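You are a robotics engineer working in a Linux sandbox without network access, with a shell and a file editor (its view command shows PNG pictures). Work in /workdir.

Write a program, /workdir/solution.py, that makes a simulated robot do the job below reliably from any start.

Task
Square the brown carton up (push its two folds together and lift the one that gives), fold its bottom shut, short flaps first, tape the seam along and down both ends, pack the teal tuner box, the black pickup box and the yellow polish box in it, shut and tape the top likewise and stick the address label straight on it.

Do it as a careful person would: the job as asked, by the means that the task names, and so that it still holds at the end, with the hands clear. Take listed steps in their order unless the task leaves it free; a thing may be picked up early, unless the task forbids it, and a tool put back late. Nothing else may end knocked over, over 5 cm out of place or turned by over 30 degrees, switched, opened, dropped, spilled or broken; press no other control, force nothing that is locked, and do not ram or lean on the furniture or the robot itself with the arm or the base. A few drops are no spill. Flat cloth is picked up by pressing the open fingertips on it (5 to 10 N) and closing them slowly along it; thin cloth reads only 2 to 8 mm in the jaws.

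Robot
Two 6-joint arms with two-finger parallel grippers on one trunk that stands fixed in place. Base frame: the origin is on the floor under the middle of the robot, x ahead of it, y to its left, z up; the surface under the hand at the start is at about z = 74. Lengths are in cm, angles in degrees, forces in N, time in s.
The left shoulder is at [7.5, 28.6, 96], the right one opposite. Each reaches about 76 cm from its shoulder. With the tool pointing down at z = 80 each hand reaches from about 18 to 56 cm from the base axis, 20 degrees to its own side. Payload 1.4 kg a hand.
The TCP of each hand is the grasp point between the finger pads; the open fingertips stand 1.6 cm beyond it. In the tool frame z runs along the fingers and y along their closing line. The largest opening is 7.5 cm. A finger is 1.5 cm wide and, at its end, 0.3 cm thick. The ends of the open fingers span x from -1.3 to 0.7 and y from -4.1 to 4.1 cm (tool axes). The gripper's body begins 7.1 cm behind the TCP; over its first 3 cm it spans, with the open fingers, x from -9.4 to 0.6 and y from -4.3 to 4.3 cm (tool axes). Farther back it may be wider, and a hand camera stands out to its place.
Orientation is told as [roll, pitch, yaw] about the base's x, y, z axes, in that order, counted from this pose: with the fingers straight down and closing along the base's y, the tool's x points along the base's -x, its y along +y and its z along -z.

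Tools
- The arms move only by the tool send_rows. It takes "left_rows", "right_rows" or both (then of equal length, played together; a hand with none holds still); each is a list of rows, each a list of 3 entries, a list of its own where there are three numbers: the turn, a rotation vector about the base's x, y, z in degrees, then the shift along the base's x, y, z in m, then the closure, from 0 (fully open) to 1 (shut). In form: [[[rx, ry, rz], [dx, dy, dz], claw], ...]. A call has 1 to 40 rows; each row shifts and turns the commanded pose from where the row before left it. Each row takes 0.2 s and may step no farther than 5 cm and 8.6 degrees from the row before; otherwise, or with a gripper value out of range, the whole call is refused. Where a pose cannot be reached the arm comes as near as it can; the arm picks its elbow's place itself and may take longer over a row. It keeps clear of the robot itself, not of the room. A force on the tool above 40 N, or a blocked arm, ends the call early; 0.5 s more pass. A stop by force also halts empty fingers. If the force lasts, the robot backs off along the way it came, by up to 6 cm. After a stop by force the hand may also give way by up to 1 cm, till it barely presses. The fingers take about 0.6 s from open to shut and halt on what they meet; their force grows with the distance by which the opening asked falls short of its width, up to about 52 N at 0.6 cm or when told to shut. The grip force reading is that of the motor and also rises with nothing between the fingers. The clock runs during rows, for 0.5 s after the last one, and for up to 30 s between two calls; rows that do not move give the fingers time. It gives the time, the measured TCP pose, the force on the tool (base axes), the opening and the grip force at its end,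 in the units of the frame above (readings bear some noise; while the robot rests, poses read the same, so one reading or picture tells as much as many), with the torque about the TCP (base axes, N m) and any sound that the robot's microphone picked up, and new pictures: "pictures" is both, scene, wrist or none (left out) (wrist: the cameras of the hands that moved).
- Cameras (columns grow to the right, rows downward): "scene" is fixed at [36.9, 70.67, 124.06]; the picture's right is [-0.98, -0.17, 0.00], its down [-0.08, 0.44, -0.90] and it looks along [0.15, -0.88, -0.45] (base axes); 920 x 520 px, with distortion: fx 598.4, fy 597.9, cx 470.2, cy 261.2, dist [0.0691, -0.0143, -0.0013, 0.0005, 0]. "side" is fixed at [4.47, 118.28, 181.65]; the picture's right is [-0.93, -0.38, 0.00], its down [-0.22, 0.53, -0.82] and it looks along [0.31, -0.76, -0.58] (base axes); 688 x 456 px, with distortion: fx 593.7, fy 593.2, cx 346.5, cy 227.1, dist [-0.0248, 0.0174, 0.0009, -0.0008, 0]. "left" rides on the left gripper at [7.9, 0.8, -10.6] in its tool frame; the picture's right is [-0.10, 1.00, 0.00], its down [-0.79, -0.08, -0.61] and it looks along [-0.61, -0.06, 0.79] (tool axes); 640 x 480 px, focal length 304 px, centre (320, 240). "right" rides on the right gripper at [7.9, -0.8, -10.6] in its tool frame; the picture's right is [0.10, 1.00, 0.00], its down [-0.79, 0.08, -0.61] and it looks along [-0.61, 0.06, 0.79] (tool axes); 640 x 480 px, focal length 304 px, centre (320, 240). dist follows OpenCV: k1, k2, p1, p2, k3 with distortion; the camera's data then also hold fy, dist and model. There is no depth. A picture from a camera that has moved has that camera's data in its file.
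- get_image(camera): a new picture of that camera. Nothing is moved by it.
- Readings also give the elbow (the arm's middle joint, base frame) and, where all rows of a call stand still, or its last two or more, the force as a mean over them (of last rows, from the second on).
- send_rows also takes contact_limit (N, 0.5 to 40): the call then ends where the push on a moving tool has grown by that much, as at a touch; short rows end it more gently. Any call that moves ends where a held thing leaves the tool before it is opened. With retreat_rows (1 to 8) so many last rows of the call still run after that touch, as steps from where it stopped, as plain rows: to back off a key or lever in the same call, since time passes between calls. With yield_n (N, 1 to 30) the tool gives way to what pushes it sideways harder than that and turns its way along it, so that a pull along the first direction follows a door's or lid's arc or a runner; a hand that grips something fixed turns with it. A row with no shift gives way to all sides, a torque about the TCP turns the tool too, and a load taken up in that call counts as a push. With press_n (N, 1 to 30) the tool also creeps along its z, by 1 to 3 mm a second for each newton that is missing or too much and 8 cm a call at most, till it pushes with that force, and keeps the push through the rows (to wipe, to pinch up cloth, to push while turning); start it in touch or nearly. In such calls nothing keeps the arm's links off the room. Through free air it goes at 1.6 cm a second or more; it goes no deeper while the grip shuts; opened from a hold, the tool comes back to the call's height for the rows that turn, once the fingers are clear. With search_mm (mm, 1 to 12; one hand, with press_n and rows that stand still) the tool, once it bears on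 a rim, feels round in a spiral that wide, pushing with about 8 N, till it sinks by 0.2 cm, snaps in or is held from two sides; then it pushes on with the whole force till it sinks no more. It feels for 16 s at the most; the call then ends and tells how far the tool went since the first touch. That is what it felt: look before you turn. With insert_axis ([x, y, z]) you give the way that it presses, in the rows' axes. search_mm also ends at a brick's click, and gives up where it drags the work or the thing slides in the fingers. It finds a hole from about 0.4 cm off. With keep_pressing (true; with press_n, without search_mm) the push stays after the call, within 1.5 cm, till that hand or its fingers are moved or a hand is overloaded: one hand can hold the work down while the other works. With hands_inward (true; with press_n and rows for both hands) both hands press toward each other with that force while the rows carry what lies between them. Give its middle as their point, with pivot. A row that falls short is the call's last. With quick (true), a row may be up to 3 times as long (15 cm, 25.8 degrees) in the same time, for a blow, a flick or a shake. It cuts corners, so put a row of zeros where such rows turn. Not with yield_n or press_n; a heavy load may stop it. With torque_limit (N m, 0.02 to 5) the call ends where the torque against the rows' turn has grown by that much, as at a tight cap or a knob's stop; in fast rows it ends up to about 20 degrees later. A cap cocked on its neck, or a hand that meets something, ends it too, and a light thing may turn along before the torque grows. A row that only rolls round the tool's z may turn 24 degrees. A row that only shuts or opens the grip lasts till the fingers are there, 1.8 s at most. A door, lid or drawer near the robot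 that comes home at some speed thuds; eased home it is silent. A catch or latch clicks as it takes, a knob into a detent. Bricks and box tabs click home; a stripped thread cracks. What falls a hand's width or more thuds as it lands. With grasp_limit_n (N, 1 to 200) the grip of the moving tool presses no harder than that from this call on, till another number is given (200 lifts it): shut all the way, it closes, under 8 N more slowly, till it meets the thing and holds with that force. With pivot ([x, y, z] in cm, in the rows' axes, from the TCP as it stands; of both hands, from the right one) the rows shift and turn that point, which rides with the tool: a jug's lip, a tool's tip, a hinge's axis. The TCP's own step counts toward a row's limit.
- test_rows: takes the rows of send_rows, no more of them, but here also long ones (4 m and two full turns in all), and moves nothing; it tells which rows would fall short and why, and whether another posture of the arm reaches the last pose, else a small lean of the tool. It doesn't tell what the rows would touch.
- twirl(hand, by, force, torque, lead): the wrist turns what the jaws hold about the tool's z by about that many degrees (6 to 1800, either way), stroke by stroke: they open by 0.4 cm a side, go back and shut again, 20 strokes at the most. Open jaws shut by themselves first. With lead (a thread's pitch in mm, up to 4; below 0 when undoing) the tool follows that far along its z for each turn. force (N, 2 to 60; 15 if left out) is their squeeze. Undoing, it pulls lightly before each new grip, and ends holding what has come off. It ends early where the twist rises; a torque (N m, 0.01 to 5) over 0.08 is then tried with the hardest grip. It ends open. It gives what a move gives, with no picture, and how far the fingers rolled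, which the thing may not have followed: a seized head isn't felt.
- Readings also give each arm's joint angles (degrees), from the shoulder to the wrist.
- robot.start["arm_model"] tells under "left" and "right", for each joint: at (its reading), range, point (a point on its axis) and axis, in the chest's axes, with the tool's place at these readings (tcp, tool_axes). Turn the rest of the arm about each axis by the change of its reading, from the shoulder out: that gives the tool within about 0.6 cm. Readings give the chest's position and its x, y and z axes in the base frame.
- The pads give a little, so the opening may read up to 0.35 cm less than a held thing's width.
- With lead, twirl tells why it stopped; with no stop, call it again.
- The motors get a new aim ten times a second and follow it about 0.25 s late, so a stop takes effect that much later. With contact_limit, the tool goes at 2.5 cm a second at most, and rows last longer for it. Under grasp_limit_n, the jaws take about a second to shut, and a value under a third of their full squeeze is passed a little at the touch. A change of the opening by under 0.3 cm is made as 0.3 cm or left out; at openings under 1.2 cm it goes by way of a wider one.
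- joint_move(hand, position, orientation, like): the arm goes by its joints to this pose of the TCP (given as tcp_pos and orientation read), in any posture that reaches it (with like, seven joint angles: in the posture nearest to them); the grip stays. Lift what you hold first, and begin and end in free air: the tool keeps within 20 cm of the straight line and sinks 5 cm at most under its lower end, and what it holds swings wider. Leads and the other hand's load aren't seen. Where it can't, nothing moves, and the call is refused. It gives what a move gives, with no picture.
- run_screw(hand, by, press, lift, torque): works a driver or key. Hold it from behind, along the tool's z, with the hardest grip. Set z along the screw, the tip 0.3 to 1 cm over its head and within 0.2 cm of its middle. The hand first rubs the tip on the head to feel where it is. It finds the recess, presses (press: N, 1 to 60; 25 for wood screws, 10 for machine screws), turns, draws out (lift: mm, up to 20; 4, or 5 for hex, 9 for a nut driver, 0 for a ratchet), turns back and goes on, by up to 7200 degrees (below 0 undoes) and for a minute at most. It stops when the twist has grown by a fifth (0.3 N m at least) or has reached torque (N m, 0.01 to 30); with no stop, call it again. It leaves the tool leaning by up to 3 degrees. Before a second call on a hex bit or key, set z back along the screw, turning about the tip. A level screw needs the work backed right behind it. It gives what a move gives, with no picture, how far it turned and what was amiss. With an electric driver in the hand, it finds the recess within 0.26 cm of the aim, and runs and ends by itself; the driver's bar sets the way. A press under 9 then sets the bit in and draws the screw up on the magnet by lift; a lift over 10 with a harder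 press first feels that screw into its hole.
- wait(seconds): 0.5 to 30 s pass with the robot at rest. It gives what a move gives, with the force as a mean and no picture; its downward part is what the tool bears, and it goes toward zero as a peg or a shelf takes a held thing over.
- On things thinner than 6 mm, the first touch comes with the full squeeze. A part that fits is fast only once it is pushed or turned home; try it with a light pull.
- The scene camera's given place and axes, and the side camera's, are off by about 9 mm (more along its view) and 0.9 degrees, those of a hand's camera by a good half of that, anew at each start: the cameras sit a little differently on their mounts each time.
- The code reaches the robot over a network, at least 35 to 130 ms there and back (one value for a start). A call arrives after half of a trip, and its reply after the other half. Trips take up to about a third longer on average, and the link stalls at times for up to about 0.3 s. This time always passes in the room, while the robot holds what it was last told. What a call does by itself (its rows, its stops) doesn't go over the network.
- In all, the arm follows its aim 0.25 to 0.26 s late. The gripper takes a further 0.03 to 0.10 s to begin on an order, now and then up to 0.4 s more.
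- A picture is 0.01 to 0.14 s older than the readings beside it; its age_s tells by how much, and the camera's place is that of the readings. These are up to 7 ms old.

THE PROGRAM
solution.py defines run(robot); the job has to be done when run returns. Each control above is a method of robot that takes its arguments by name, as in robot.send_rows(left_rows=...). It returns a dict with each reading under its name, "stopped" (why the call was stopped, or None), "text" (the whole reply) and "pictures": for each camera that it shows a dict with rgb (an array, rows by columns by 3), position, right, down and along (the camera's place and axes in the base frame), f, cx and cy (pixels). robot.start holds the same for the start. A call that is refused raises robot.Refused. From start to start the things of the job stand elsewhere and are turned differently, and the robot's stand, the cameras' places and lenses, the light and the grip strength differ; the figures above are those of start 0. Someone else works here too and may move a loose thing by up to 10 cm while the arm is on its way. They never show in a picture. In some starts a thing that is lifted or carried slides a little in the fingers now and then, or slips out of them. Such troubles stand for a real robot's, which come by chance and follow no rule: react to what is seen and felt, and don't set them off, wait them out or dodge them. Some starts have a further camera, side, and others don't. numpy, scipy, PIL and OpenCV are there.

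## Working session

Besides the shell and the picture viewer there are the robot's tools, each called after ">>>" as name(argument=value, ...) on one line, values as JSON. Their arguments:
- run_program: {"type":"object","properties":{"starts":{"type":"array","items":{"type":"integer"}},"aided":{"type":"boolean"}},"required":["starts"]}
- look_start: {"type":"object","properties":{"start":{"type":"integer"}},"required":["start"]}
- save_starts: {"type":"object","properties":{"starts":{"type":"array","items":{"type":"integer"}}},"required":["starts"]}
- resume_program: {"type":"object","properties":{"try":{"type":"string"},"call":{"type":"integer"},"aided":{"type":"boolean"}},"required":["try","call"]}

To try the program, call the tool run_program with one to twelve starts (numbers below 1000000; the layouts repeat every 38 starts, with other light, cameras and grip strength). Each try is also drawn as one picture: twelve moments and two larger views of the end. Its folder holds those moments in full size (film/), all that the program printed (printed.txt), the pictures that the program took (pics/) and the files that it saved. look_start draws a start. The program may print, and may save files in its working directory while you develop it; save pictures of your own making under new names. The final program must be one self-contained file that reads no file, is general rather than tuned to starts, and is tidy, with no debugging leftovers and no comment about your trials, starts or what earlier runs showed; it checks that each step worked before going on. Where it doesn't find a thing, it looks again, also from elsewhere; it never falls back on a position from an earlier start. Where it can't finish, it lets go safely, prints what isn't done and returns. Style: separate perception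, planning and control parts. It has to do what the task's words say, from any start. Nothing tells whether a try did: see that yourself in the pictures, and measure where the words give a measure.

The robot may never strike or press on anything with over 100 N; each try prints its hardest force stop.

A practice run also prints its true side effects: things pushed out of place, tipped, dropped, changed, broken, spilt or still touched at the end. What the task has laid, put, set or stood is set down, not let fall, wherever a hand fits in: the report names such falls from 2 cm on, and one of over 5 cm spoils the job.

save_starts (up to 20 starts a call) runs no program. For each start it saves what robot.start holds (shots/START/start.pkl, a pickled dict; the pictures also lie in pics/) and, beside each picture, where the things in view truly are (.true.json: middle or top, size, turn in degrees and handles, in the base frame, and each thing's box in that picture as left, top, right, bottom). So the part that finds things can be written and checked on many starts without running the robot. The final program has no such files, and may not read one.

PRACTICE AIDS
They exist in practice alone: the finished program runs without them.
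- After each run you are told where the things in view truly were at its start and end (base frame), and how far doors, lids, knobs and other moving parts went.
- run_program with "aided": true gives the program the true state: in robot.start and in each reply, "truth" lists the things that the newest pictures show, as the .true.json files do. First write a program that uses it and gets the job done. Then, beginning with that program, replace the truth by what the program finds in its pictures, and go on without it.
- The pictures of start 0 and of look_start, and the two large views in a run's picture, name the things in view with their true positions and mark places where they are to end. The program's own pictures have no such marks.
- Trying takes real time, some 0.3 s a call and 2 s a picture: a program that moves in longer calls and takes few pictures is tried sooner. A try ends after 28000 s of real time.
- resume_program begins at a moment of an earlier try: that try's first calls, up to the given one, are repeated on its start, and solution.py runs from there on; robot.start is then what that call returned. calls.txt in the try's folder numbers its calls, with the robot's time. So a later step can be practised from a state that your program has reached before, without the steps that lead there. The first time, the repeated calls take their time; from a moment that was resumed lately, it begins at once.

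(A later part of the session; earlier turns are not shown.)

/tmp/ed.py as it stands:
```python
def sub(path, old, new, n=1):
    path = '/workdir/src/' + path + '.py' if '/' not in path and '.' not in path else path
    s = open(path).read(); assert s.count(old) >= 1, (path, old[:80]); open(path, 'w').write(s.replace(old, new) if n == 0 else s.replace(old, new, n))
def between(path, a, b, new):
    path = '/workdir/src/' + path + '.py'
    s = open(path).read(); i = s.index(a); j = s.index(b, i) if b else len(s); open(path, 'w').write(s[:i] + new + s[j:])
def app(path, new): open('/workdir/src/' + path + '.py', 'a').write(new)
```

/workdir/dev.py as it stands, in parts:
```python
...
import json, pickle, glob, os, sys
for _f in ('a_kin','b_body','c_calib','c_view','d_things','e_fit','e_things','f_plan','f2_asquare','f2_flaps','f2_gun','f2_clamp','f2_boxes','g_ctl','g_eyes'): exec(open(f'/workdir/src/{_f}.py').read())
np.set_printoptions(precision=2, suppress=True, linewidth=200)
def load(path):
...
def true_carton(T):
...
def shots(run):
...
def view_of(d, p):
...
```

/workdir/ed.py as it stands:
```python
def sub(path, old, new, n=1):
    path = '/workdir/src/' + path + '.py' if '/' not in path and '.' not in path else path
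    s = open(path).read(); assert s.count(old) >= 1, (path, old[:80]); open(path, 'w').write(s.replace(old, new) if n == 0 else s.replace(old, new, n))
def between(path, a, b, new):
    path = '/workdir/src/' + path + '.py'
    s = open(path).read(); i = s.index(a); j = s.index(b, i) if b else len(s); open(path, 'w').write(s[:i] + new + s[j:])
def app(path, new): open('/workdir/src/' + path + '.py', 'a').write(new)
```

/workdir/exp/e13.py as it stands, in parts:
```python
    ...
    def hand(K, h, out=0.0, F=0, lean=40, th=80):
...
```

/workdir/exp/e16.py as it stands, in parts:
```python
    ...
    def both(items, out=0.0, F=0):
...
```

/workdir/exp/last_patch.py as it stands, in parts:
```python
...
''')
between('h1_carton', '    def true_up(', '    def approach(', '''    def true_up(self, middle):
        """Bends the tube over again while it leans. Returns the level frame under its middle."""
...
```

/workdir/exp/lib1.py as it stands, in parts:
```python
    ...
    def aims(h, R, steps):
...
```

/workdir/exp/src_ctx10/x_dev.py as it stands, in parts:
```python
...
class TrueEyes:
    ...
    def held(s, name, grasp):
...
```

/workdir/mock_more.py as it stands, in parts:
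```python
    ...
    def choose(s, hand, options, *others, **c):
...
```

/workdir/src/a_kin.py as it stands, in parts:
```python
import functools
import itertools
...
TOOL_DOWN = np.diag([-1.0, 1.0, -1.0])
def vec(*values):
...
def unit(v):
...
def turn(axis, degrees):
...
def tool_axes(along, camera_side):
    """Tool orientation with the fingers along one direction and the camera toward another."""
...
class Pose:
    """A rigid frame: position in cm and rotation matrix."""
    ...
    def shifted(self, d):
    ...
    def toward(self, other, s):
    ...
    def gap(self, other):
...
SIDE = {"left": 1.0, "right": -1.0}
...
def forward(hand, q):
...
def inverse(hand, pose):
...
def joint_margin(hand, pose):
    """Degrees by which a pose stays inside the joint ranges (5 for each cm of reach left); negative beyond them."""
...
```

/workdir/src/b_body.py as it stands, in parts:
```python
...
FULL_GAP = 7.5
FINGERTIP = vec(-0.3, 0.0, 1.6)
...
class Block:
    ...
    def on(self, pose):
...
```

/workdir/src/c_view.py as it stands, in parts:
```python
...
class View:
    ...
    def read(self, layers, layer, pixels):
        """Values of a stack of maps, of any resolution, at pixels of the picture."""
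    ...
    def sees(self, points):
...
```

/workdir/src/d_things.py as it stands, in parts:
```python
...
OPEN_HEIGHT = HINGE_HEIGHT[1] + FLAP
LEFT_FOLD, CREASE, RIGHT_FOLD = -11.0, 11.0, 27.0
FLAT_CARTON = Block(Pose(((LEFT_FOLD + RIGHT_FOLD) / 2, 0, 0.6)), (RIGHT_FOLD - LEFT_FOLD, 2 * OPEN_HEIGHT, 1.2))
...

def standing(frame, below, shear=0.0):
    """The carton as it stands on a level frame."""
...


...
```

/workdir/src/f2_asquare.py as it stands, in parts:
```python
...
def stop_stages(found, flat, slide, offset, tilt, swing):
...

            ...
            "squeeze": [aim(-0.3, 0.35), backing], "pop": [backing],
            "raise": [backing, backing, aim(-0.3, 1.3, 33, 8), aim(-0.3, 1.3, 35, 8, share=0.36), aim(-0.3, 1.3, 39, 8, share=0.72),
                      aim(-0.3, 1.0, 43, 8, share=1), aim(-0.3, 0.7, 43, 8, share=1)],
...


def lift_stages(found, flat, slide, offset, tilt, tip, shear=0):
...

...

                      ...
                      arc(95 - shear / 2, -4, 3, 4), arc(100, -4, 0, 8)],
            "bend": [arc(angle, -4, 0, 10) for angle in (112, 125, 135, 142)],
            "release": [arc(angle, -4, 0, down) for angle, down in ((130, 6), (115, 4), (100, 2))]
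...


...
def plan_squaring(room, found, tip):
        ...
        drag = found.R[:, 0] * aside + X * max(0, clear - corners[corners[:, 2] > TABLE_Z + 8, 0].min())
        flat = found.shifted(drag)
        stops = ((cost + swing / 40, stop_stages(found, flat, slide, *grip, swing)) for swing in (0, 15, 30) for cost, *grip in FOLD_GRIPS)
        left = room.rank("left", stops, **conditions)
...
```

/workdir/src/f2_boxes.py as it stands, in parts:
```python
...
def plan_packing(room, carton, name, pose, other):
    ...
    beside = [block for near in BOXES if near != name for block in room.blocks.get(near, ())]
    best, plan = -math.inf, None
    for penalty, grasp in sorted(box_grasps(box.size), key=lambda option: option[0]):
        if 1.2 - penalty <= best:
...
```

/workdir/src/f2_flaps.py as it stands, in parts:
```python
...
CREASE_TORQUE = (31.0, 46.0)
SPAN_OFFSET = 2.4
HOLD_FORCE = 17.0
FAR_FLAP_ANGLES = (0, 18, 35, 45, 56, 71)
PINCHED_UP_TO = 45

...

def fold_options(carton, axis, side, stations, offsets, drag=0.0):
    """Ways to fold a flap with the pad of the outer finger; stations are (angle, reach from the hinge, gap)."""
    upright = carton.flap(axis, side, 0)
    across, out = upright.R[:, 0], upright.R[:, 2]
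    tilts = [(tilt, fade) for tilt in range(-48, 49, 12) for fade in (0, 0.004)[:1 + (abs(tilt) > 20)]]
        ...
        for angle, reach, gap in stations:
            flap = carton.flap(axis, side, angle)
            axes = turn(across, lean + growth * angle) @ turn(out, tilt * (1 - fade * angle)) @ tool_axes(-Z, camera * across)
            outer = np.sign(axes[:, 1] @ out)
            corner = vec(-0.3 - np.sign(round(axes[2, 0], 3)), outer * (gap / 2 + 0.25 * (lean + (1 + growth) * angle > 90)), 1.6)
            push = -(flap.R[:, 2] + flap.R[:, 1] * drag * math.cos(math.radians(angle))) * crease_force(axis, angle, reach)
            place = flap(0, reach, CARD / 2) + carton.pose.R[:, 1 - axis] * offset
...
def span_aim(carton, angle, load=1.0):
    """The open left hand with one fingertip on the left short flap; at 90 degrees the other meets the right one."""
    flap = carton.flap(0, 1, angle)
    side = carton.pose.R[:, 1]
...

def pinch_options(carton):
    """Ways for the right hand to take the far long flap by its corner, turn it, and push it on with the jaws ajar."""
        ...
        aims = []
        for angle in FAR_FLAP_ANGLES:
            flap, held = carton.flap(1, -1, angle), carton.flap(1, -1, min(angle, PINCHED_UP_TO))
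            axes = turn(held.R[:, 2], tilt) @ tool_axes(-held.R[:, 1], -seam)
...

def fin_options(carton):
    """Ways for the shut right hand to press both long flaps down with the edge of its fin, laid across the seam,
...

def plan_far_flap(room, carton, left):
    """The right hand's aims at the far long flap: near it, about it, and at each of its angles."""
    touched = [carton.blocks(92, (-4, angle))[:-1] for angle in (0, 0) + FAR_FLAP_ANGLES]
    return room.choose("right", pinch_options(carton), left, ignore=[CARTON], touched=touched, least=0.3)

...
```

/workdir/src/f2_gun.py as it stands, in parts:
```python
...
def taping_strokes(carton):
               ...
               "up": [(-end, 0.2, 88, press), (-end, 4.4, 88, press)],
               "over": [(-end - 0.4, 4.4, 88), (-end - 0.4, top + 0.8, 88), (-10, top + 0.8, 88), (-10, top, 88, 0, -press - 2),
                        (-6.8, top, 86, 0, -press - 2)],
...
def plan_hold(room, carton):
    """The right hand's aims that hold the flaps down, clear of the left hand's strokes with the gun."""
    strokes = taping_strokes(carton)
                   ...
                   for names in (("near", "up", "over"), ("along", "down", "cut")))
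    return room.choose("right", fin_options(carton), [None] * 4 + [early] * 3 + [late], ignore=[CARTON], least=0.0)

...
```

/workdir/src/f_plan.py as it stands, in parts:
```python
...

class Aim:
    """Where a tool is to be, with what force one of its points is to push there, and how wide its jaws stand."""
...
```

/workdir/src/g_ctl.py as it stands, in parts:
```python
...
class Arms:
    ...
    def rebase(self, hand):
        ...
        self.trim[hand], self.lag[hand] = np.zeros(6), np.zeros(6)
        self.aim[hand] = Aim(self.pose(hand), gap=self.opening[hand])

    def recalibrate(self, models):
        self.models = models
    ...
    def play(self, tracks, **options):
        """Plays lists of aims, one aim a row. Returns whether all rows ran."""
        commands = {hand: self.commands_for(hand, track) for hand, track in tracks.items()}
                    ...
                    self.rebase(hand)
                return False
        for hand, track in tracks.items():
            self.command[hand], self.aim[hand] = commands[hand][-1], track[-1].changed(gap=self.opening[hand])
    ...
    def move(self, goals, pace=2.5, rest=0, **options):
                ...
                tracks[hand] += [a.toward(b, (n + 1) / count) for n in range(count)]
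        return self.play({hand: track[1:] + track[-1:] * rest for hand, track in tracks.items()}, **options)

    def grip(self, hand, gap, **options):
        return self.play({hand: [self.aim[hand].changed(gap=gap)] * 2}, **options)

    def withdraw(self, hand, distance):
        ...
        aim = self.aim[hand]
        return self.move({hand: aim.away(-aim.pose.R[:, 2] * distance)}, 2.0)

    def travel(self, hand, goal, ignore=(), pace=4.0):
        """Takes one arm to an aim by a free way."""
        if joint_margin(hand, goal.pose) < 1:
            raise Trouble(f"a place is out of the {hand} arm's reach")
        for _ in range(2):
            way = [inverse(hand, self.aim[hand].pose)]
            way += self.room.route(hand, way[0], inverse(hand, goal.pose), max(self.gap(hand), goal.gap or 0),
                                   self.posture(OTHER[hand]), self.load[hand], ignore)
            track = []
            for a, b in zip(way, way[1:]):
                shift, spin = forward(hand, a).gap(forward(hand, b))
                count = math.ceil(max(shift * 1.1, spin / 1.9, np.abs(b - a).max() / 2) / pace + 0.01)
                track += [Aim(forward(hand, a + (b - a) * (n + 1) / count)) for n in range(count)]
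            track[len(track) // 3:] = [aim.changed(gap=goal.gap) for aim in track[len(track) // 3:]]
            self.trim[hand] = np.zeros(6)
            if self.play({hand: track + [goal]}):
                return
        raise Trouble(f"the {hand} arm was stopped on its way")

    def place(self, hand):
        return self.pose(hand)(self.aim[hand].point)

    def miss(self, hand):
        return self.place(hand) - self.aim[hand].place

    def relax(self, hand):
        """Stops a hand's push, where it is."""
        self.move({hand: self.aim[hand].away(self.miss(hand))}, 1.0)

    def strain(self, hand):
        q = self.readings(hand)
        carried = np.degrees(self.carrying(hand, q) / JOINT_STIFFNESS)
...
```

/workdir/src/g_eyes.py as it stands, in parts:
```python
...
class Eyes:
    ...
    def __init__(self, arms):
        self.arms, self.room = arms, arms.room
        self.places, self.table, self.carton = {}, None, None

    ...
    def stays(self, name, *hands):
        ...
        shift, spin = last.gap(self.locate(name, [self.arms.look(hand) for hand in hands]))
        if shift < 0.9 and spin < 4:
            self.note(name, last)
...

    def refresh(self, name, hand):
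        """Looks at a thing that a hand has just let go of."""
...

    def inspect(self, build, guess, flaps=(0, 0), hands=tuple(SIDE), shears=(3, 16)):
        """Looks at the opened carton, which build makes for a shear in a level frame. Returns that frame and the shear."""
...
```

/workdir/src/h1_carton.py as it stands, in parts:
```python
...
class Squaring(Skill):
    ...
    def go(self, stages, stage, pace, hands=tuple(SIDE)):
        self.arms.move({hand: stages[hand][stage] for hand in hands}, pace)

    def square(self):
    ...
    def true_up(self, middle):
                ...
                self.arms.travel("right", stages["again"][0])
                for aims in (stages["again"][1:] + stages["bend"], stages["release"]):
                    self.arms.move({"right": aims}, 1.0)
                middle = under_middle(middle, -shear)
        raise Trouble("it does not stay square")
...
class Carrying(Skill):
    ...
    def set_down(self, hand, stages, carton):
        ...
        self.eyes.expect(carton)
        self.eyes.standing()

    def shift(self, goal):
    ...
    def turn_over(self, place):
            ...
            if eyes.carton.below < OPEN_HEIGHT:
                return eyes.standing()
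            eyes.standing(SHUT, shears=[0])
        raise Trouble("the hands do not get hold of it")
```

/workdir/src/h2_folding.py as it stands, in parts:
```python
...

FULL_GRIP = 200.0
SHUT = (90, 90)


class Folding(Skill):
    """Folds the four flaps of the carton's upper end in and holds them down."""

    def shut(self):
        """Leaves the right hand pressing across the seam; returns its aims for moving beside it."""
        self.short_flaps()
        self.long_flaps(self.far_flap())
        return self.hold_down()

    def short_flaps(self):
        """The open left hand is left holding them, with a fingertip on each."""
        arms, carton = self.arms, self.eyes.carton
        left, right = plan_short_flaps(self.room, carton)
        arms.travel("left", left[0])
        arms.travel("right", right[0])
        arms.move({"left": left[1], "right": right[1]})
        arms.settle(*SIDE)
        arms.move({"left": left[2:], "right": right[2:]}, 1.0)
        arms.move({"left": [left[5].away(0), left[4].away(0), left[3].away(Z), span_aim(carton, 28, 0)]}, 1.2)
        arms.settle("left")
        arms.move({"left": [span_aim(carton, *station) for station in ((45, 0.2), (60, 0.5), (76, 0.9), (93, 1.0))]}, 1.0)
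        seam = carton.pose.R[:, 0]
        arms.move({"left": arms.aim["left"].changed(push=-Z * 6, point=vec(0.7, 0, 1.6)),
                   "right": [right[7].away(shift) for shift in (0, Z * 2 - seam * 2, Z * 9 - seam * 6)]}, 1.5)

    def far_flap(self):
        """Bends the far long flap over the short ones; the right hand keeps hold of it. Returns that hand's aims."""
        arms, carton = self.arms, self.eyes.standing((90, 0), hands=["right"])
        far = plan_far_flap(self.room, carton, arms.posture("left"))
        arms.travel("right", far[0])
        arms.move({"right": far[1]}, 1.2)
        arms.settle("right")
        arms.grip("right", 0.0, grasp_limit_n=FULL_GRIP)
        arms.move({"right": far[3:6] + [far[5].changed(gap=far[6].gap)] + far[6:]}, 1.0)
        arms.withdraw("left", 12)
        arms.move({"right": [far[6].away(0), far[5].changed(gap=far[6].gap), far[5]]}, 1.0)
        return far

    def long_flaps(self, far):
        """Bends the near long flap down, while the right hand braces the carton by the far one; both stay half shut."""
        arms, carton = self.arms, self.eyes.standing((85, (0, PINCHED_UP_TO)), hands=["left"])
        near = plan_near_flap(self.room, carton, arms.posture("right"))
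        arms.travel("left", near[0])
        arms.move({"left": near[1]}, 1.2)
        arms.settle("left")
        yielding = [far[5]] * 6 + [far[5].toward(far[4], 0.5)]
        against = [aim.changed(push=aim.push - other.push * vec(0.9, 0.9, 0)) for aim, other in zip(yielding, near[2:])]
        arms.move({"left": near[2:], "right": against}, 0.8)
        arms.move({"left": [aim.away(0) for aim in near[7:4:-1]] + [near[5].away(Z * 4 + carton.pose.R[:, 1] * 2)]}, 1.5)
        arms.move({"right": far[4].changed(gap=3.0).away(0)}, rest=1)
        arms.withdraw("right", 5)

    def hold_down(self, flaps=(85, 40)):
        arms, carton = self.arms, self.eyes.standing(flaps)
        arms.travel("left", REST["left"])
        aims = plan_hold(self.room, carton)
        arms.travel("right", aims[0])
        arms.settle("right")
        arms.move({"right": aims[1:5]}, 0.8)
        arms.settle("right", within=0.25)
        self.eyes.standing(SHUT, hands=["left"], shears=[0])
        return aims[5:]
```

```bash
cd /workdir && cat > /tmp/p.py <<'EOF'
from ed import *
between('e_things', 'def carton_shape', None, '''def carton_shape(carton, short=0.0, long=0.0):
    shape = Shape()
    for block in carton.blocks(short, long):
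        shape.solid(block, None, 1.5)
    return shape


def fit_flaps(carton, pose, views, flaps, screens):
    """The angles of the upper flaps, by axis and side, starting from the expected ones."""
    flaps = np.array([np.broadcast_to(angles, 2) for angles in flaps], float)
    for axis, k in itertools.product((1, 0), (0, 1)):
        others = [block.on(pose) for n, block in enumerate(carton.blocks(*flaps)) if n != 4 * axis + 2 * k + 1]

        def score(angle):
            shape = Shape().solid(carton.flap_block(axis, 1 - 2 * k, angle), None, 1.5)
            return Fit(shape, views, others + screens).scores(pose, level=1)[0] - abs(angle - flaps[axis, k]) / 40

        flaps[axis, k] = max(range(-6, 94, 3), key=score)
    return flaps


def fit_carton(build, guess, views, flaps, screens, reach, swing, shears):
    """Fits the carton that build makes for each shear. Returns its level frame, shear and flaps, and how well the views bear them out."""
    def fit(shear):
        return Fit(carton_shape(build(shear), *flaps), views, screens)

    _, pose, shear = max(((*fit(shear).polish(fit(shear).search(guess, reach, swing)), shear) for shear in shears), key=lambda item: item[0])
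    for step in (4, 0, 2, 1) if len(shears) > 1 else (0,):
        if not step:
            flaps = fit_flaps(build(shear), pose, views, flaps, screens)
        _, pose, shear = max(((*fit(near).polish(pose, ((0, 0.25), (0, 0.1))), near) for near in {shear, shear - step, shear + step}),
                             key=lambda item: item[0])
    return pose, shear, flaps, fit(shear).agreement(pose)[0]
''')
EOF
python3 /tmp/p.py && cat > /tmp/t.py <<'EOF'
import sys; exec(open('/workdir/dev.py').read())
import time
# flap angles on the views of run 077
for run in ('077_start21','077_start29'):
    S=[(d,p) for d,p in shots(run) if d['n']>85]
    k=0; prev=None
    groups=[]
    for d,p in S:
        if groups and d['n']-groups[-1][-1][0]['n']<=2 and len(groups[-1])<2 and d['hand']!=groups[-1][-1][0]['hand']: groups[-1].append((d,p))
        else: groups.append([(d,p)])
    for g in groups[:16]:
        T=g[-1][0]['truth']; K=true_carton(T)
        if abs(K.R[2,2])<0.95: continue
        V=[view_of(*x) for x in g]
        fr=Pose((*(K.p+g[0][0]['offset'])[:2],74),turn(Z,K.yaw%180))
        if V[0].sees(fr.shifted(Z*15)(np.array([[0,0,0],[5,0,0],[-5,0,0]]))).sum()<2: continue
        B=[round(T.get(f"brown carton {w} bottom flap",{}).get("now",-99)) for w in ("left","right","front","back")]
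        out=[]
        for fl in ((0,0),(90,90)):
            t=time.time(); pose,sh,F,a=fit_carton(functools.partial(standing,Pose(),OPEN_HEIGHT),fr.shifted((0.8,-0.6,0)),V,fl,[],3,10,(3,16))
            out.append(f"{(pose.p-fr.p)[:2].round(1)} {F.astype(int).ravel()} a{a:.2f}")
        print(run[-2:],g[0][0]['n'],''.join(v.hand[0] for v in V),'true',B,*out,round(time.time()-t,1))
EOF
OMP_NUM_THREADS=1 python3 /tmp/t.py
```

```text
21 109 lr true [0, 0, 1, 0] [0.6 0.6] [6 3 0 0] a0.13 [-1.3 -1.2] [69 27 -3 -3] a0.13 0.7
21 125 lr true [0, 0, 0, 0] [-0.8 -0.7] [-6  0 -3  0] a0.11 [-1.5 -1.2] [24 93 -3 90] a0.13 0.7
21 140 lr true [0, 0, -1, 0] [-0.2  0. ] [ 3 -6  0  0] a0.15 [ 0.  -0.3] [ 3  0 -3  0] a0.15 0.7
21 154 r true [93, 60, -1, -1] [-0.1  0.2] [93 36  0 -3] a0.26 [-0.4  0.3] [87 36 24 87] a0.22 0.4
21 164 l true [86, 62, -1, 9] [-0.2  0.1] [87 60  0  6] a0.26 [-0.3  0.1] [84 60  0 90] a0.21 0.5
21 174 lr true [57, 60, 0, 0] [-0.3 -0.2] [57 60  0  0] a0.19 [-0.3 -0.4] [57 51 -3  3] a0.17 0.8
21 183 l true [57, 60, 0, 0] [-0.3 -0.2] [-3 66  0  0] a0.18 [-2.  -0.7] [72 93  0 93] a0.15 0.5
21 185 l true [57, 60, 0, 0] [-0.3 -0.1] [57 51  0  0] a0.23 [-0.3  0. ] [57 54  6 -3] a0.21 0.5
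29 87 r true [0, -1, 1, 0] [ 0.2 -0.1] [ 3 -3  3  0] a0.21 [-0.9  1.3] [54 -3 60  0] a0.14 0.3
29 100 r true [94, 93, -1, -2] [0.  0.2] [93 15 -6  0] a0.21 [0.  0.3] [93 15 33 -3] a0.24 0.3
29 109 l true [84, 89, -1, 44] [ 0.4 -0.1] [81 93 -3 66] a0.23 [0.4 0.2] [84 84  0 72] a0.23 0.3
29 118 lr true [87, 86, 41, 32] [0.2 0.1] [87 87 39 33] a0.27 [0.1 0. ] [87 84 42 33] a0.27 0.4
29 131 l true [90, 90, 82, 90] [-0.1 -0.4] [75  3  3 -3] a0.24 [0.3 0.1] [90 84  3 84] a0.29 0.3
29 182 l true [87, 87, 46, 51] [0.2 0.1] [84 63 48 69] a0.27 [0.2 0. ] [81 78 39 69] a0.24 0.3
29 184 lr true [87, 87, 46, 51] [0.1 0.2] [84 -6 48 51] a0.19 [0.2 0.3] [87 84 48 54] a0.22 0.5
29 196 lr true [87, 87, 46, 51] [ 0.2 -0.1] [90 87 45 54] a0.25 [ 0.2 -0.1] [90 87 45 54] a0.25 0.5
29 208 lr true [87, 87, 46, 51] [0.2 0. ] [90 66 45 54] a0.23 [0.2 0. ] [90 87 45 54] a0.24 0.5
29 220 lr true [87, 87, 46, 50] [ 0.1 -0.1] [87 69 45 54] a0.23 [ 0.1 -0.1] [87 66 45 54] a0.23 0.5
29 232 lr true [87, 87, 46, 50] [ 0.2 -0. ] [90 69 45 54] a0.23 [0.2 0. ] [90 87 45 54] a0.25 0.5
29 244 lr true [87, 87, 46, 50] [0.1 0. ] [90 69 45 54] a0.22 [0.2 0.1] [90 87 45 54] a0.23 0.5
```

```bash
cd /workdir && cat > /tmp/p.py <<'EOF'
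from ed import *
between('e_things', 'def fit_carton', None, '''def fit_carton(build, guess, views, states, screens, reach, swing, shears):
    """Fits the carton that build makes for each shear, with its flaps in any of some states.
    Returns its level frame, shear and flaps, and how well the views bear them out."""
    def fit(shear, flaps):
        return Fit(carton_shape(build(shear), *flaps), views, screens)

    def first(shear, flaps):
        return *fit(shear, flaps).polish(fit(shear, flaps).search(guess, reach, swing)), shear, flaps

    _, pose, shear, flaps = max(itertools.starmap(first, itertools.product(shears, states)), key=lambda item: item[0])
    for step in (4, 0, 2, 1) if len(shears) > 1 else (0,):
        if not step:
            flaps = fit_flaps(build(shear), pose, views, flaps, screens)
        _, pose, shear = max(((*fit(near, flaps).polish(pose, ((0, 0.25), (0, 0.1))), near) for near in {shear, shear - step, shear + step}),
                             key=lambda item: item[0])
    return pose, shear, flaps, fit(shear, flaps).agreement(pose)[0]
''')
sub('e_things', 'abs(angle - flaps[axis, k]) / 40', 'abs(angle - flaps[axis, k]) / 12')
sub('d_things', 'LEFT_FOLD, CREASE, RIGHT_FOLD', '''UPRIGHT, SHORT_BENT, FAR_BENT, HALF_SHUT, SHUT = FLAP_STATES = (0, 0), (48, 0), (85, (0, 40)), (85, 42), (90, 90)
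LEFT_FOLD, CREASE, RIGHT_FOLD''')
sub('f_plan', '''class Aim:''', '''class Halted(Trouble):
    """An arm was stopped, or lost what it held."""


class Aim:''')
# arms
sub('g_ctl', '''"""Plays lists of aims, one aim a row. Returns whether all rows ran."""''', '''"""Plays lists of aims, one aim a row."""''')
sub('g_ctl', '''                return False
        for hand, track''', '''                raise Halted(f"the {' or '.join(tracks)} arm was stopped")
        for hand, track''')
sub('g_ctl', '''gap=self.opening[hand])
        return True
''', '''gap=self.opening[hand])
''')
sub('g_ctl', 'return self.play({hand: track[1:]', 'self.play({hand: track[1:]')
sub('g_ctl', 'return self.play({hand: [self.aim[hand].changed', 'self.play({hand: [self.aim[hand].changed')
between('g_ctl', '        return self.move({hand: aim.away(-aim', '    def place(self', '''        self.move({hand: aim.away(-aim.pose.R[:, 2] * distance)}, 2.0)

    def travel(self, hand, goal, ignore=(), pace=4.0):
        """Takes one arm to an aim by a free way."""
        if joint_margin(hand, goal.pose) < 1:
            raise Trouble(f"a place is out of the {hand} arm's reach")
        way = [inverse(hand, self.aim[hand].pose)]
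        way += self.room.route(hand, way[0], inverse(hand, goal.pose), max(self.gap(hand), goal.gap or 0),
                               self.posture(OTHER[hand]), self.load[hand], ignore)
        track = []
        for a, b in zip(way, way[1:]):
            shift, spin = forward(hand, a).gap(forward(hand, b))
            count = math.ceil(max(shift * 1.1, spin / 1.9, np.abs(b - a).max() / 2) / pace + 0.01)
            track += [Aim(forward(hand, a + (b - a) * (n + 1) / count)) for n in range(count)]
        track[len(track) // 3:] = [aim.changed(gap=goal.gap) for aim in track[len(track) // 3:]]
        self.trim[hand] = np.zeros(6)
        self.play({hand: track + [goal]})

    def unload(self, hand):
        self.load[hand], self.weight[hand] = None, (0.0, FINGERTIP)

    def come_off(self, hand):
        """Lets go, and draws a hand out of whatever it is at."""
        self.unload(hand)
        self.relax(hand)
        self.grip(hand, min(FULL_GAP, self.gap(hand) + 2.0))
        aim = self.aim[hand]
        ways = [unit(Z * up - aim.pose.R[:, 2] * back) for up, back in ((0.3, 1), (1, 1), (1, 0), (1, -0.5))]
        for goal in (aim.away(way * distance) for distance in (8, 4) for way in ways):
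            if self.room.ease(hand, goal, self.posture(OTHER[hand]), ignore=[CARTON]) > 0.5:
                return self.move({hand: goal}, 1.5)

''')
# eyes
sub('g_eyes', 'self.places, self.table, self.carton = {}, None, None', 'self.places, self.table, self.carton, self.flaps = {}, None, None, None')
between('g_eyes', '        if shift < 0.9 and spin < 4:', '    def refresh', '''        if shift > 0.9 or spin > 4:
            return False
        self.note(name, last)
        for hand, aim in zip(hands, before):
            if aim is not self.arms.aim[hand]:
                self.arms.travel(hand, aim)
        return True

''')
between('g_eyes', '    def inspect', None, '''    def inspect(self, build, guess, states=(UPRIGHT,), hands=tuple(SIDE), shears=(3, 16)):
        """Looks at the opened carton, which build makes for a shear in a level frame. Returns that frame and the shear."""
        middle, views = (guess @ build(0).pose).p, []
        for distance, heading, reach, swing in ((36, 50, 3, 10), (42, 10, 12, 40)):
            views += [self.look_at(hand, middle, distance, -SIDE[hand] * heading) for hand in hands]
            pose, shear, self.flaps, agreement = fit_carton(build, guess, views, states, self.screens(CARTON), reach, swing, shears)
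            if agreement > SOUND_CARTON:
                return pose, shear
        raise Trouble("the carton is not as it should be")

    def expect(self, carton, above=OPEN_HEIGHT):
        self.places.pop(CARTON, None)
        self.carton, self.room.blocks[CARTON] = carton, [carton.hull(above)]
        return carton

    def tube(self, middle):
        """The level frame under the middle of the lying carton, and its shear."""
        self.expect(lying(middle))
        middle, shear = self.inspect(functools.partial(lying, Pose()), middle, shears=(4, 18, 32))
        self.expect(lying(middle, shear))
        return middle, shear

    def standing(self, *states, hands=tuple(SIDE)):
        """The carton, which stands about where it was expected, with its flaps about in one of some states."""
        below, highest = self.carton.below, min(np.hstack(state).min() for state in states)
        self.expect(self.carton, flap_height(highest))
        shears = (3, 16) if below == OPEN_HEIGHT and highest < 20 else (0,)
        frame, shear = self.inspect(functools.partial(standing, Pose(), below), self.carton.ground, states, hands, shears)
        return self.expect(standing(frame, below, shear), flap_height(self.flaps[1].min()))
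''')
sub('d_things', '''def standing(frame''', '''def flap_height(angle):
    """How high over the carton's middle a long flap reaches."""
    return SHUT_HEIGHT + FLAP * max(0, math.cos(math.radians(angle)))


def standing(frame''')
# flaps
sub('f2_flaps', '''def fold_options(carton, axis, side, stations, offsets, drag=0.0):
    """Ways to fold a flap with the pad of the outer finger; stations are (angle, reach from the hinge, gap)."""
    upright = carton.flap(axis, side, 0)
''', '''def squared(carton, angle):
    """The carton, as its short flaps force it square when they are folded in by an angle."""
    return Carton(carton.pose, carton.shear * np.interp(angle, (10, 40), (1, 0)), carton.below)


def fold_options(carton, axis, side, stations, offsets):
    """Ways to fold a flap with the pad of the outer finger; stations are (angle, reach from the hinge, gap)."""
    upright = squared(carton, 25).flap(axis, side, 0)
''')
sub('f2_flaps', '''            flap = carton.flap(axis, side, angle)
            axes = turn(across''', '''            flap = squared(carton, angle).flap(axis, side, angle)
            axes = turn(across''')
sub('f2_flaps', '''-(flap.R[:, 2] + flap.R[:, 1] * drag * math.cos(math.radians(angle))) * crease''', '''-flap.R[:, 2] * crease''')
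sub('f2_flaps', 'flap = carton.flap(0, 1, angle)', 'flap = squared(carton, 90).flap(0, 1, angle)')
sub('f2_flaps', 'HOLD_FORCE = 17.0', 'HOLD_FORCE = 15.0')
between('f2_flaps', 'def fin_options', 'def plan_far_flap', '''def pressing_aim(carton, axes, along, across, height, force):
    """A shut hand's aim that presses its lowest corner on the shut flaps, or stands over them."""
    corner = vec(-0.3 - np.sign(axes[2, 0]), -0.25 * np.sign(axes[2, 1]), 1.6)
    return Aim.at(carton.pose(along, across, SHUT_HEIGHT + height), axes, corner, -Z * force, 0.0)


def fin_options(carton):
    """Ways for the shut right hand to fold both long flaps down with the edge of its fin, laid across the seam.
    It ends with its tip on the near flap and the far flap caught under the rising fin."""
    stations = ((4.2, 9.0, 0, 2), (4.2, 6.3, 1, 2), (3.6, 4.0, 6, 3), (2.6, 2.0, 9, 9), (1.6, 0.0, HOLD_FORCE, 17), (1.6, 1.5, 0, 17))
    for along, swing, roll in itertools.product((1, 3, -1, 5), (95, 80, 65, 50), (0, -15, -30)):
        yield abs(swing - 85) / 60 + abs(roll) / 40 + abs(along) / 8, [
            pressing_aim(carton, carton.pose.R @ turn(Z, swing) @ turn(Y, rise - roll / 6) @ turn(X, roll) @ tool_axes(X - Z, X + Z), along, *station)
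            for *station, rise in stations]


def aside_options(carton, lifted):
    """Ways for that hand to make way for the roller and press on the far flap, beside the seam."""
    for along, way, lean, twist in itertools.product((-4, -2, 0, 2), (225, 240, 255), (20, 30), (30, 60, 90, 120)):
        axes = carton.pose.R @ turn(Z, way) @ turn(Y, lean) @ turn(Z, twist) @ TOOL_DOWN
        over, down = (pressing_aim(carton, axes, along, -5.2, *station) for station in ((1.5, 0), (0, HOLD_FORCE)))
        yield (lean + abs(twist - 30) / 6) / 40 + abs(along - 2) / 6, [lifted.toward(over, 0.5), over, down]


def plan_short_flaps(room, carton):
    """The aims with which the left and the right hand fold the short flaps in."""
    stations = {"left": [(angle, 6.4, 4.0) for angle in (0, 20, 40, 60, 75, 75, 75)],
                "right": [(0, 6.6, 3.8), (20, 6.6, 3.8), (40, 6.6, 3.8), (60, 6.4, 3.8), (78, 6.1, 3.8), (90, 5.3, 1.5), (102, 4.6, 1.5)]}
    touched = {hand: [squared(carton, angle).blocks(max(20, angle)) for angle, _, _ in some[:1] * 2 + some] for hand, some in stations.items()}
    offsets = [2.5, 1.5, 3.5] if carton.shear <= NEARLY_SQUARE else [1.5, 0.5, 2.5]
    left = room.choose("left", fold_options(carton, 0, 1, stations["left"], offsets[:2]), ignore=[CARTON], touched=touched["left"])
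    others = [aim.posture("left") for aim in left[:-1] + [span_aim(carton, 92)]]
    right = room.choose("right", fold_options(carton, 0, -1, stations["right"], offsets), others, ignore=[CARTON], touched=touched["right"])
    return left, right


''')
sub('f2_flaps', 'SPAN_OFFSET = 2.4', 'NEARLY_SQUARE = 5\nSPAN_OFFSET = 2.4')
sub('f2_gun', '''    return room.choose("right", fin_options(carton), [None] * 4 + [early] * 3 + [late], ignore=[CARTON], least=0.0)''',
'''    hold = room.choose("right", fin_options(carton), [None] * 4 + [early] * 2, ignore=[CARTON], least=0.0, enough=2.0)
    return hold[:-1], hold[-1:] + room.choose("right", aside_options(carton, hold[-1]), [early, early, late], ignore=[CARTON], least=0.0, enough=2.0)''')
sub('f2_gun', '"""The right hand\'s aims that hold the flaps down, clear of the left hand\'s strokes with the gun."""', '"""The right hand\'s aims that hold the flaps down and those that make way, clear of the left hand\'s strokes with the gun."""')
sub('f2_gun', '(-end - 0.4, top + 0.8, 88), (-10, top + 0.8, 88)', '(-end - 0.4, top + 1.8, 88), (-10, top + 1.8, 88)')
between('h2_folding', 'FULL_GRIP = 200.0', '    def far_flap', '''FULL_GRIP = 200.0


class Folding(Skill):
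    """Folds the four flaps of the carton's upper end in and holds them down."""

    def fold(self):
        """Goes on from the state in which the flaps were last seen, till the long ones lie half shut over the short ones."""
        near, far = self.eyes.flaps[1]
        if far < 22:
            if self.eyes.carton.shear > NEARLY_SQUARE:
                self.square_by_flaps()
            self.span()
        if min(near, far) < 22:
            self.near_flap(self.far_flap())
        self.eyes.standing(HALF_SHUT, FAR_BENT, SHORT_BENT)
        if self.eyes.flaps[1].min() < 22:
            raise Trouble("the long flaps do not stay bent")

    def short_flaps(self):
        """Folds them in, one with each hand. Returns the aims of both."""
        arms = self.arms
        left, right = plan_short_flaps(self.room, self.eyes.carton)
        arms.travel("left", left[0])
        arms.travel("right", right[0])
        arms.move({"left": left[1], "right": right[1]})
        arms.settle(*SIDE)
        arms.move({"left": left[2:], "right": right[2:]}, 1.0)
        return left, right

    def square_by_flaps(self):
        """Folds the short flaps in once, which takes the shear out of the carton."""
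        self.arms.move({hand: [aim.away(0) for aim in aims[7:3:-1]] + [aims[4].away(Z * 5)] for hand, aims in zip(SIDE, self.short_flaps())}, 1.2)
        self.eyes.standing(SHORT_BENT)

    def span(self):
        """Folds the short flaps in, and leaves the open left hand holding them with a fingertip on each."""
        arms, carton = self.arms, self.eyes.carton
        left, right = self.short_flaps()
        arms.move({"left": [left[5].away(0), left[4].away(0), left[3].away(Z), span_aim(carton, 28, 0)]}, 1.2)
        arms.settle("left")
        arms.move({"left": [span_aim(carton, *station) for station in ((45, 0.2), (60, 0.5), (76, 0.9), (93, 1.0))]}, 1.0)
        seam = carton.pose.R[:, 0]
        arms.move({"left": arms.aim["left"].changed(push=-Z * 6, point=vec(0.7, 0, 1.6)),
                   "right": [right[7].away(shift) for shift in (0, Z * 2 - seam * 2, Z * 9 - seam * 6)]}, 1.5)

''')
between('h2_folding', '    def far_flap', None, '''    def far_flap(self):
        """Bends the far long flap over the short ones; the right hand keeps hold of it. Returns that hand's aims."""
        arms, start = self.arms, self.eyes.flaps[1, 1] * (self.eyes.flaps[1, 1] >= 22)
        carton = self.eyes.carton if start else self.eyes.standing((90, 0), hands=["right"])
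        far = plan_far_flap(self.room, carton, start, arms.posture("left"))
        arms.travel("right", far[0])
        arms.move({"right": far[1]}, 1.2)
        arms.settle("right")
        arms.grip("right", 0.0, grasp_limit_n=FULL_GRIP)
        if arms.gap("right") < CARD / 3:
            raise Trouble("the hand does not get hold of the far flap")
        arms.move({"right": far[3:5]}, 1.0)
        if np.linalg.norm(arms.miss("right")) > 2.0:
            raise Trouble("the far flap is caught")
        arms.move({"right": [far[5], far[5].changed(gap=far[6].gap)] + far[6:]}, 1.0)
        if not start:
            arms.withdraw("left", 12)
        arms.move({"right": [far[6].away(0), far[5].changed(gap=far[6].gap), far[5]]}, 1.0)
        return far

    def near_flap(self, far):
        """Bends the near long flap down, while the right hand braces the carton by the far one."""
        arms, carton = self.arms, self.eyes.standing(FAR_BENT, hands=["left"])
        near = plan_near_flap(self.room, carton, arms.posture("right"))
        arms.travel("left", near[0])
        arms.move({"left": near[1]}, 1.2)
        arms.settle("left")
        yielding = [far[5]] * 6 + [far[5].toward(far[4], 0.5)]
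        against = [aim.changed(push=aim.push - other.push * vec(0.9, 0.9, 0)) for aim, other in zip(yielding, near[2:])]
        arms.move({"left": near[2:], "right": against}, 0.8)
        arms.move({"left": [aim.away(0) for aim in near[7:4:-1]] + [near[5].away(Z * 4 + carton.pose.R[:, 1] * 2)]}, 1.5)
        arms.move({"right": far[4].changed(gap=3.0).away(0)}, rest=1)
        arms.withdraw("right", 5)

    def hold_down(self):
        """Leaves the right hand pressing on the seam; returns its aims for moving beside it."""
        arms = self.arms
        hold, aside = plan_hold(self.room, self.eyes.carton)
        arms.travel("left", REST["left"])
        arms.travel("right", hold[0])
        arms.settle("right")
        arms.move({"right": hold[1:]}, 0.8)
        self.eyes.standing(SHUT, hands=["left"])
        if np.linalg.norm(arms.miss("right")) > 1.6:
            raise Trouble("the flaps do not go down")
        return aside
''')
sub('f2_flaps', 'def pinch_options(carton):', 'def pinch_options(carton, start):')
sub('f2_flaps', '''        for angle in FAR_FLAP_ANGLES:
            flap, held''', '''        for angle in far_flap_angles(start):
            flap, held''')
sub('f2_flaps', 'FAR_FLAP_ANGLES = (0, 18, 35, 45, 56, 71)\n', '')
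sub('f2_flaps', 'def pinch_options(', '''def far_flap_angles(start):
    return [max(angle, min(start, PINCHED_UP_TO)) for angle in (0, 18, 35, PINCHED_UP_TO, 56, 71)]


def pinch_options(''')
sub('f2_flaps', 'def plan_far_flap(room, carton, left):', 'def plan_far_flap(room, carton, start, left):')
sub('f2_flaps', 'for angle in (0, 0) + FAR_FLAP_ANGLES]', 'for angle in [start] * 2 + far_flap_angles(start)]')
sub('f2_flaps', 'pinch_options(carton), left', 'pinch_options(carton, start), left')
# squaring
sub('f2_asquare', '"raise": [backing, backing, aim(', '"raise": [backing, aim(-0.3, 0.7, 31, 3), aim(')
sub('f2_asquare', '(112, 125, 135, 142)', '(112, 125, 135, 140)')
sub('f2_asquare', '''    best, plan = -math.inf, None
    slides''', '''    best, plan, tried = -math.inf, None, set()
    slides''')
sub('f2_asquare', '''        flat = found.shifted(drag)
''', '''        if (slide, *drag) in tried:
            continue
        tried.add((slide, *drag))
        flat = found.shifted(drag)
''')
sub('h1_carton', '''        self.arms.move({hand: stages[hand][stage] for hand in hands}, pace)
''', '''        """Goes through a stage, or as far as the card lets the hands; what came of it is seen afterwards."""
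        with contextlib.suppress(Halted):
            self.arms.move({hand: stages[hand][stage] for hand in hands}, pace)
''')
sub('h1_carton', '''                for aims in (stages["again"][1:] + stages["bend"], stages["release"]):
                    self.arms.move({"right": aims}, 1.0)
''', '''                for stage in ("again", "bend", "release"):
                    self.go({"right": stages}, stage, 1.0, ["right"])
''')
sub('h1_carton', '''        self.eyes.standing()
''', '''        self.eyes.standing(UPRIGHT)
''')
sub('h1_carton', 'return eyes.standing()', 'return eyes.standing(UPRIGHT)')
sub('h1_carton', 'eyes.standing(SHUT, shears=[0])', 'eyes.standing(SHUT)')
sub('a_kin', 'import functools', 'import contextlib\nimport functools')
EOF
python3 /tmp/p.py; head -20 src/a_kin.py; grep -n "SIDE =" src/*.py; cat mock_more.py; cat src/f2_boxes.py
```

```text
import contextlib
import functools
import itertools
import math
import numpy as np
import cv2
from scipy.spatial.distance import cdist
from scipy.spatial.transform import Rotation
from scipy.optimize import least_squares

# ---------------------------------------------------------------- geometry

X, Y, Z = np.eye(3)
TABLE_Z = 74.0
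TOOL_DOWN = np.diag([-1.0, 1.0, -1.0])


def vec(*values):
    return np.array(values, float)

src/a_kin.py:109:SIDE = {"left": 1.0, "right": -1.0}
Taping.holds = lambda s: s.arms.gap("left") < 1
Packing.holds = lambda s, n: True
if os.environ.get("WHY"):
    _D = {}; exec(open('/workdir/dev.py').read(), _D)
    _choose = Room.choose
    def choose(s, hand, options, *others, **c):
        options = list(options)
        try: return _choose(s, hand, options, *others, **c)
        except Trouble:
            e, aims = s.rank(hand, options, *others, **{**c, 'least': -100})
            aims = sum(aims.values(), []) if isinstance(aims, dict) else aims
            print("\n  no room", hand, round(e, 1), traceback.extract_stack()[-2].name)
            for k, a in enumerate(aims):
                o = others[0] if others else None
                o = o[k] if isinstance(o, list) else o
                w = _D['why'](s, hand, a, o, others[1] if len(others) > 1 else None, c['touched'][k] if c.get('touched') else (), c.get('ignore', ()), c.get('least', 0.8) + 0.01)
                if w: print("    ", k, a.place.round(1), w)
            raise
    Room.choose = choose


# ---------------------------------------------------------------- planning: the boxes and the label

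BERTHS = {"teal tuner box": (3.9, 0.0, (12, 17, 22)), "black pickup box": (-3.8, 0.0, (12, 17, 22)),
          "yellow polish box": (-3.2, 3.5, (6, 11))}
FLOOR = 2 * CARD - SHUT_HEIGHT
BOX_PLAY = 1.7


def box_grasps(size):
    """Poses of the tool in a box's frame, with its jaws across the box and its fingers leaning from the camera's side."""
    for lean, along in itertools.product((0, 10, 20, 30, 40), (0, -1.5, 1.5, -3)):
        yield abs(lean - 15) / 100 + abs(along) / 8, Pose((along, 0, size[2] / 2 - 1.1), tool_axes(turn(Y, -lean) @ -Z, -X))


def berth_options(carton, name, grasp):
    """Ways to lower a box into the carton and to draw the open hand out. The hand leans away from the near wall."""
    (across, height, rolls), size = BERTHS[name], BOXES[name]
    side = np.sign(across)
    for along, roll, rise in itertools.product((1.5, 3, 4.2, 0), rolls, (0, 10, 20)):
        if abs(along) + size[0] / 2 > WALL_HALF[0] - 1:
            continue
        edge = vec(along, across - side * size[1] / 2, FLOOR + height)
        berth = Pose((along, across, FLOOR + height + size[2] / 2)).turned(X, side * roll, edge)
        over = Pose((along / 2, across / 3, OPEN_HEIGHT + size[2] / 2 + 2), turn(Y, -rise))
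        rim = Pose((along, across / 3, OPEN_HEIGHT - 4), turn(Y, -rise / 2))
        clear = berth.shifted(berth.R[:, 2] * (6 - height))
        way = [Aim(carton.pose @ pose @ grasp, gap=size[1]) for pose in (over, rim, clear, berth.toward(clear, 0.3), berth)]
        yield rise / 100 + roll / 60, way + [aim.changed(gap=size[1] + 1.0) for aim in way[::-1]]


def pick_options(box, grasp):
    """Ways to come down round a box; the hand may roll a little against it."""
    for half, roll in itertools.product((0, 180), (0, -10, 10, -20, 20)):
        pose = box.pose @ Pose((0, 0, abs(roll) / 40), turn(Z, half) @ turn(X, roll)) @ grasp
        around = Aim(pose, gap=min(FULL_GAP, box.size[1] + BOX_PLAY + abs(roll) / 20))
        yield abs(roll) / 12, [around.away(pose.R @ grasp.R.T @ Z * 5), around, around.changed(gap=box.size[1]).away(Z * 7)]


def plan_packing(room, carton, name, pose, other):
    """A grasp on a box, and the right hand's aims that pick it up and that put it into the carton."""
    box = Block(pose, BOXES[name])
    beside = [block for near in BOXES if near != name for block in room.blocks.get(near, ())]
    best, plan = -math.inf, None
    for penalty, grasp in sorted(box_grasps(box.size), key=lambda option: option[0]):
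        if 1.2 - penalty <= best:
            break
        conditions = dict(least=max(0.1, best + penalty), enough=1.2)
        ease, pick = room.rank("right", pick_options(box, grasp), other, ignore=(*BOXES, "table"), touched=[beside] * 3, **conditions)
        if pick:
            more, berth = room.rank("right", berth_options(carton, name, grasp), other, ignore=[CARTON], touched=[carton.blocks()] * 10, **conditions)
            if berth:
                best, plan = min(ease, more) - penalty, (grasp, pick, berth)
    if plan is None:
        raise Trouble(f"the hand has no room to take the {name}")
    return plan


def box_balls(size):
    return np.array([(x * (size[0] / 2 - 1.6), y * (size[1] / 2 - 1.6), 0, size[2] / 2 + 0.3) for x in np.linspace(-1, 1, 4) for y in (-1, 1)])


LABEL_HOLD = vec(-LABEL_SIZE[0] / 2 + 1.0, 0.0, 0.0)
PAD = vec(0.0, 0.0, 0.6)


def label_grasp(pitch, camera, swing=0):
    """The tool's pose in the label's frame, whose x leads from the free end along it. The jaws stand one over the other."""
    axes = turn(Y, pitch) @ turn(Z, swing) @ tool_axes(X, camera * Y)
    return Pose(LABEL_HOLD - axes @ PAD, axes)


def peel_options(label, camera, swing):
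    """Ways to take the label by its free end and draw it off the feeder."""
    for pitch in (10, 20, 30):
        around = Aim(label @ label_grasp(pitch, camera, swing), point=PAD, gap=2.4)
        along, held = label.R[:, 0], around.changed(gap=0.0)
        yield pitch / 40, [around.away(-around.pose.R[:, 2] * 4), around, held.away(Z * 1.5 - along * 2), held.away(Z * 8 - along * 6)]


def lay_options(spot, camera, swing):
    """Ways to lower the label on a spot, far end first, and to draw the jaws off it."""
    reach = LABEL_SIZE[0] / 2 - LABEL_HOLD[0] - 0.1
    for pitch in (24, 30, 36):
        aims = []
        for height, share in ((9.5, 0.0), (6.0, 0.0), (3.5, 0.3), (2.8 * math.sin(math.radians(pitch)) + 0.3, 1.0)):
            back = reach - math.sqrt(reach ** 2 - min(height, 6.0) ** 2)
            aims.append(Aim(spot @ label_grasp(20 + share * (pitch - 20), camera, swing).shifted(vec(back, 0, height)), point=PAD, gap=0.0))
        ajar = aims[-1].changed(gap=1.0)
        yield pitch / 60, aims + [ajar, ajar.away(spot.R @ vec(-3, 0, 0.6)), ajar.away(spot.R @ vec(-6, 0, 5))]


def dab_options(spot, places, force=7.0):
    """Ways for the shut left hand to press on places of a spot, three aims for each."""
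    for lean, azimuth, twist in itertools.product((10, 20, 30), range(-90, 91, 30), range(0, 360, 45)):
        axes = spot.R @ turn(Z, azimuth) @ turn(Y, lean) @ turn(Z, twist) @ TOOL_DOWN
        corner = vec(-0.3 - np.sign(round(axes[2, 0], 3)), 0, 1.6)
        down = [Aim.at(spot(*place, 0), axes, corner, -Z * force, 0.0) for place in places]
        yield lean / 40 + (corner[0] < 0) / 2, [aim for dab in down for aim in (dab.away(Z * 1.2), dab, dab.away(Z * 1.2))]


LABEL_OFFSET = 3.2
LABEL_BALLS = np.array([(x, y, -drop, 2.0) for x, drop in ((-1, 0.5), (3.5, 2.5)) for y in (-2, 2)])
DAB_ROWS = [[(x, y) for y in (0, -2.6, 2.6)] for x in (4.4, 1.5, -1.5, -4.4)]


def plan_label(room, carton, label, other):
    """The right hand's grasp on the label, its aims for peeling it, and the spot on one long flap where it is to lie."""
    best, plan, lid = -math.inf, None, [[carton.hull(SHUT_HEIGHT)]] * 7
    for camera, swing in itertools.product((1, -1), (0, -20, 20, -40, 40)):
        ease, peel = room.rank("right", peel_options(label, camera, swing), other, ignore=[LABEL], enough=2.0)
        for half, side in itertools.product((0, 180), (1, -1)) if peel else ():
            spot = carton.pose @ Pose((0, side * LABEL_OFFSET, SHUT_HEIGHT), turn(Z, half))
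            more = room.rank("right", lay_options(spot, camera, swing), ignore=[CARTON], touched=lid, least=0.2, enough=2.0)[0]
            if min(ease, more) - abs(swing) / 25 > best:
                best, plan = min(ease, more) - abs(swing) / 25, ((camera, swing), peel, spot)
    if plan is None:
        raise Trouble("the hand has no room to take it")
    return plan


def plan_laying(room, carton, spot, style):
    """The right hand's aims that lay the label, and the left hand's that press its far half on meanwhile."""
    lay = room.choose("right", lay_options(spot, *style), ignore=[CARTON], touched=[[carton.hull(SHUT_HEIGHT)]] * 7, least=0.2)
    holder = Sweep([aim.posture("right") for aim in lay[3:]])
    return lay, room.choose("left", dab_options(spot, [row[0] for row in DAB_ROWS[:2]]), holder, ignore=[CARTON])
```

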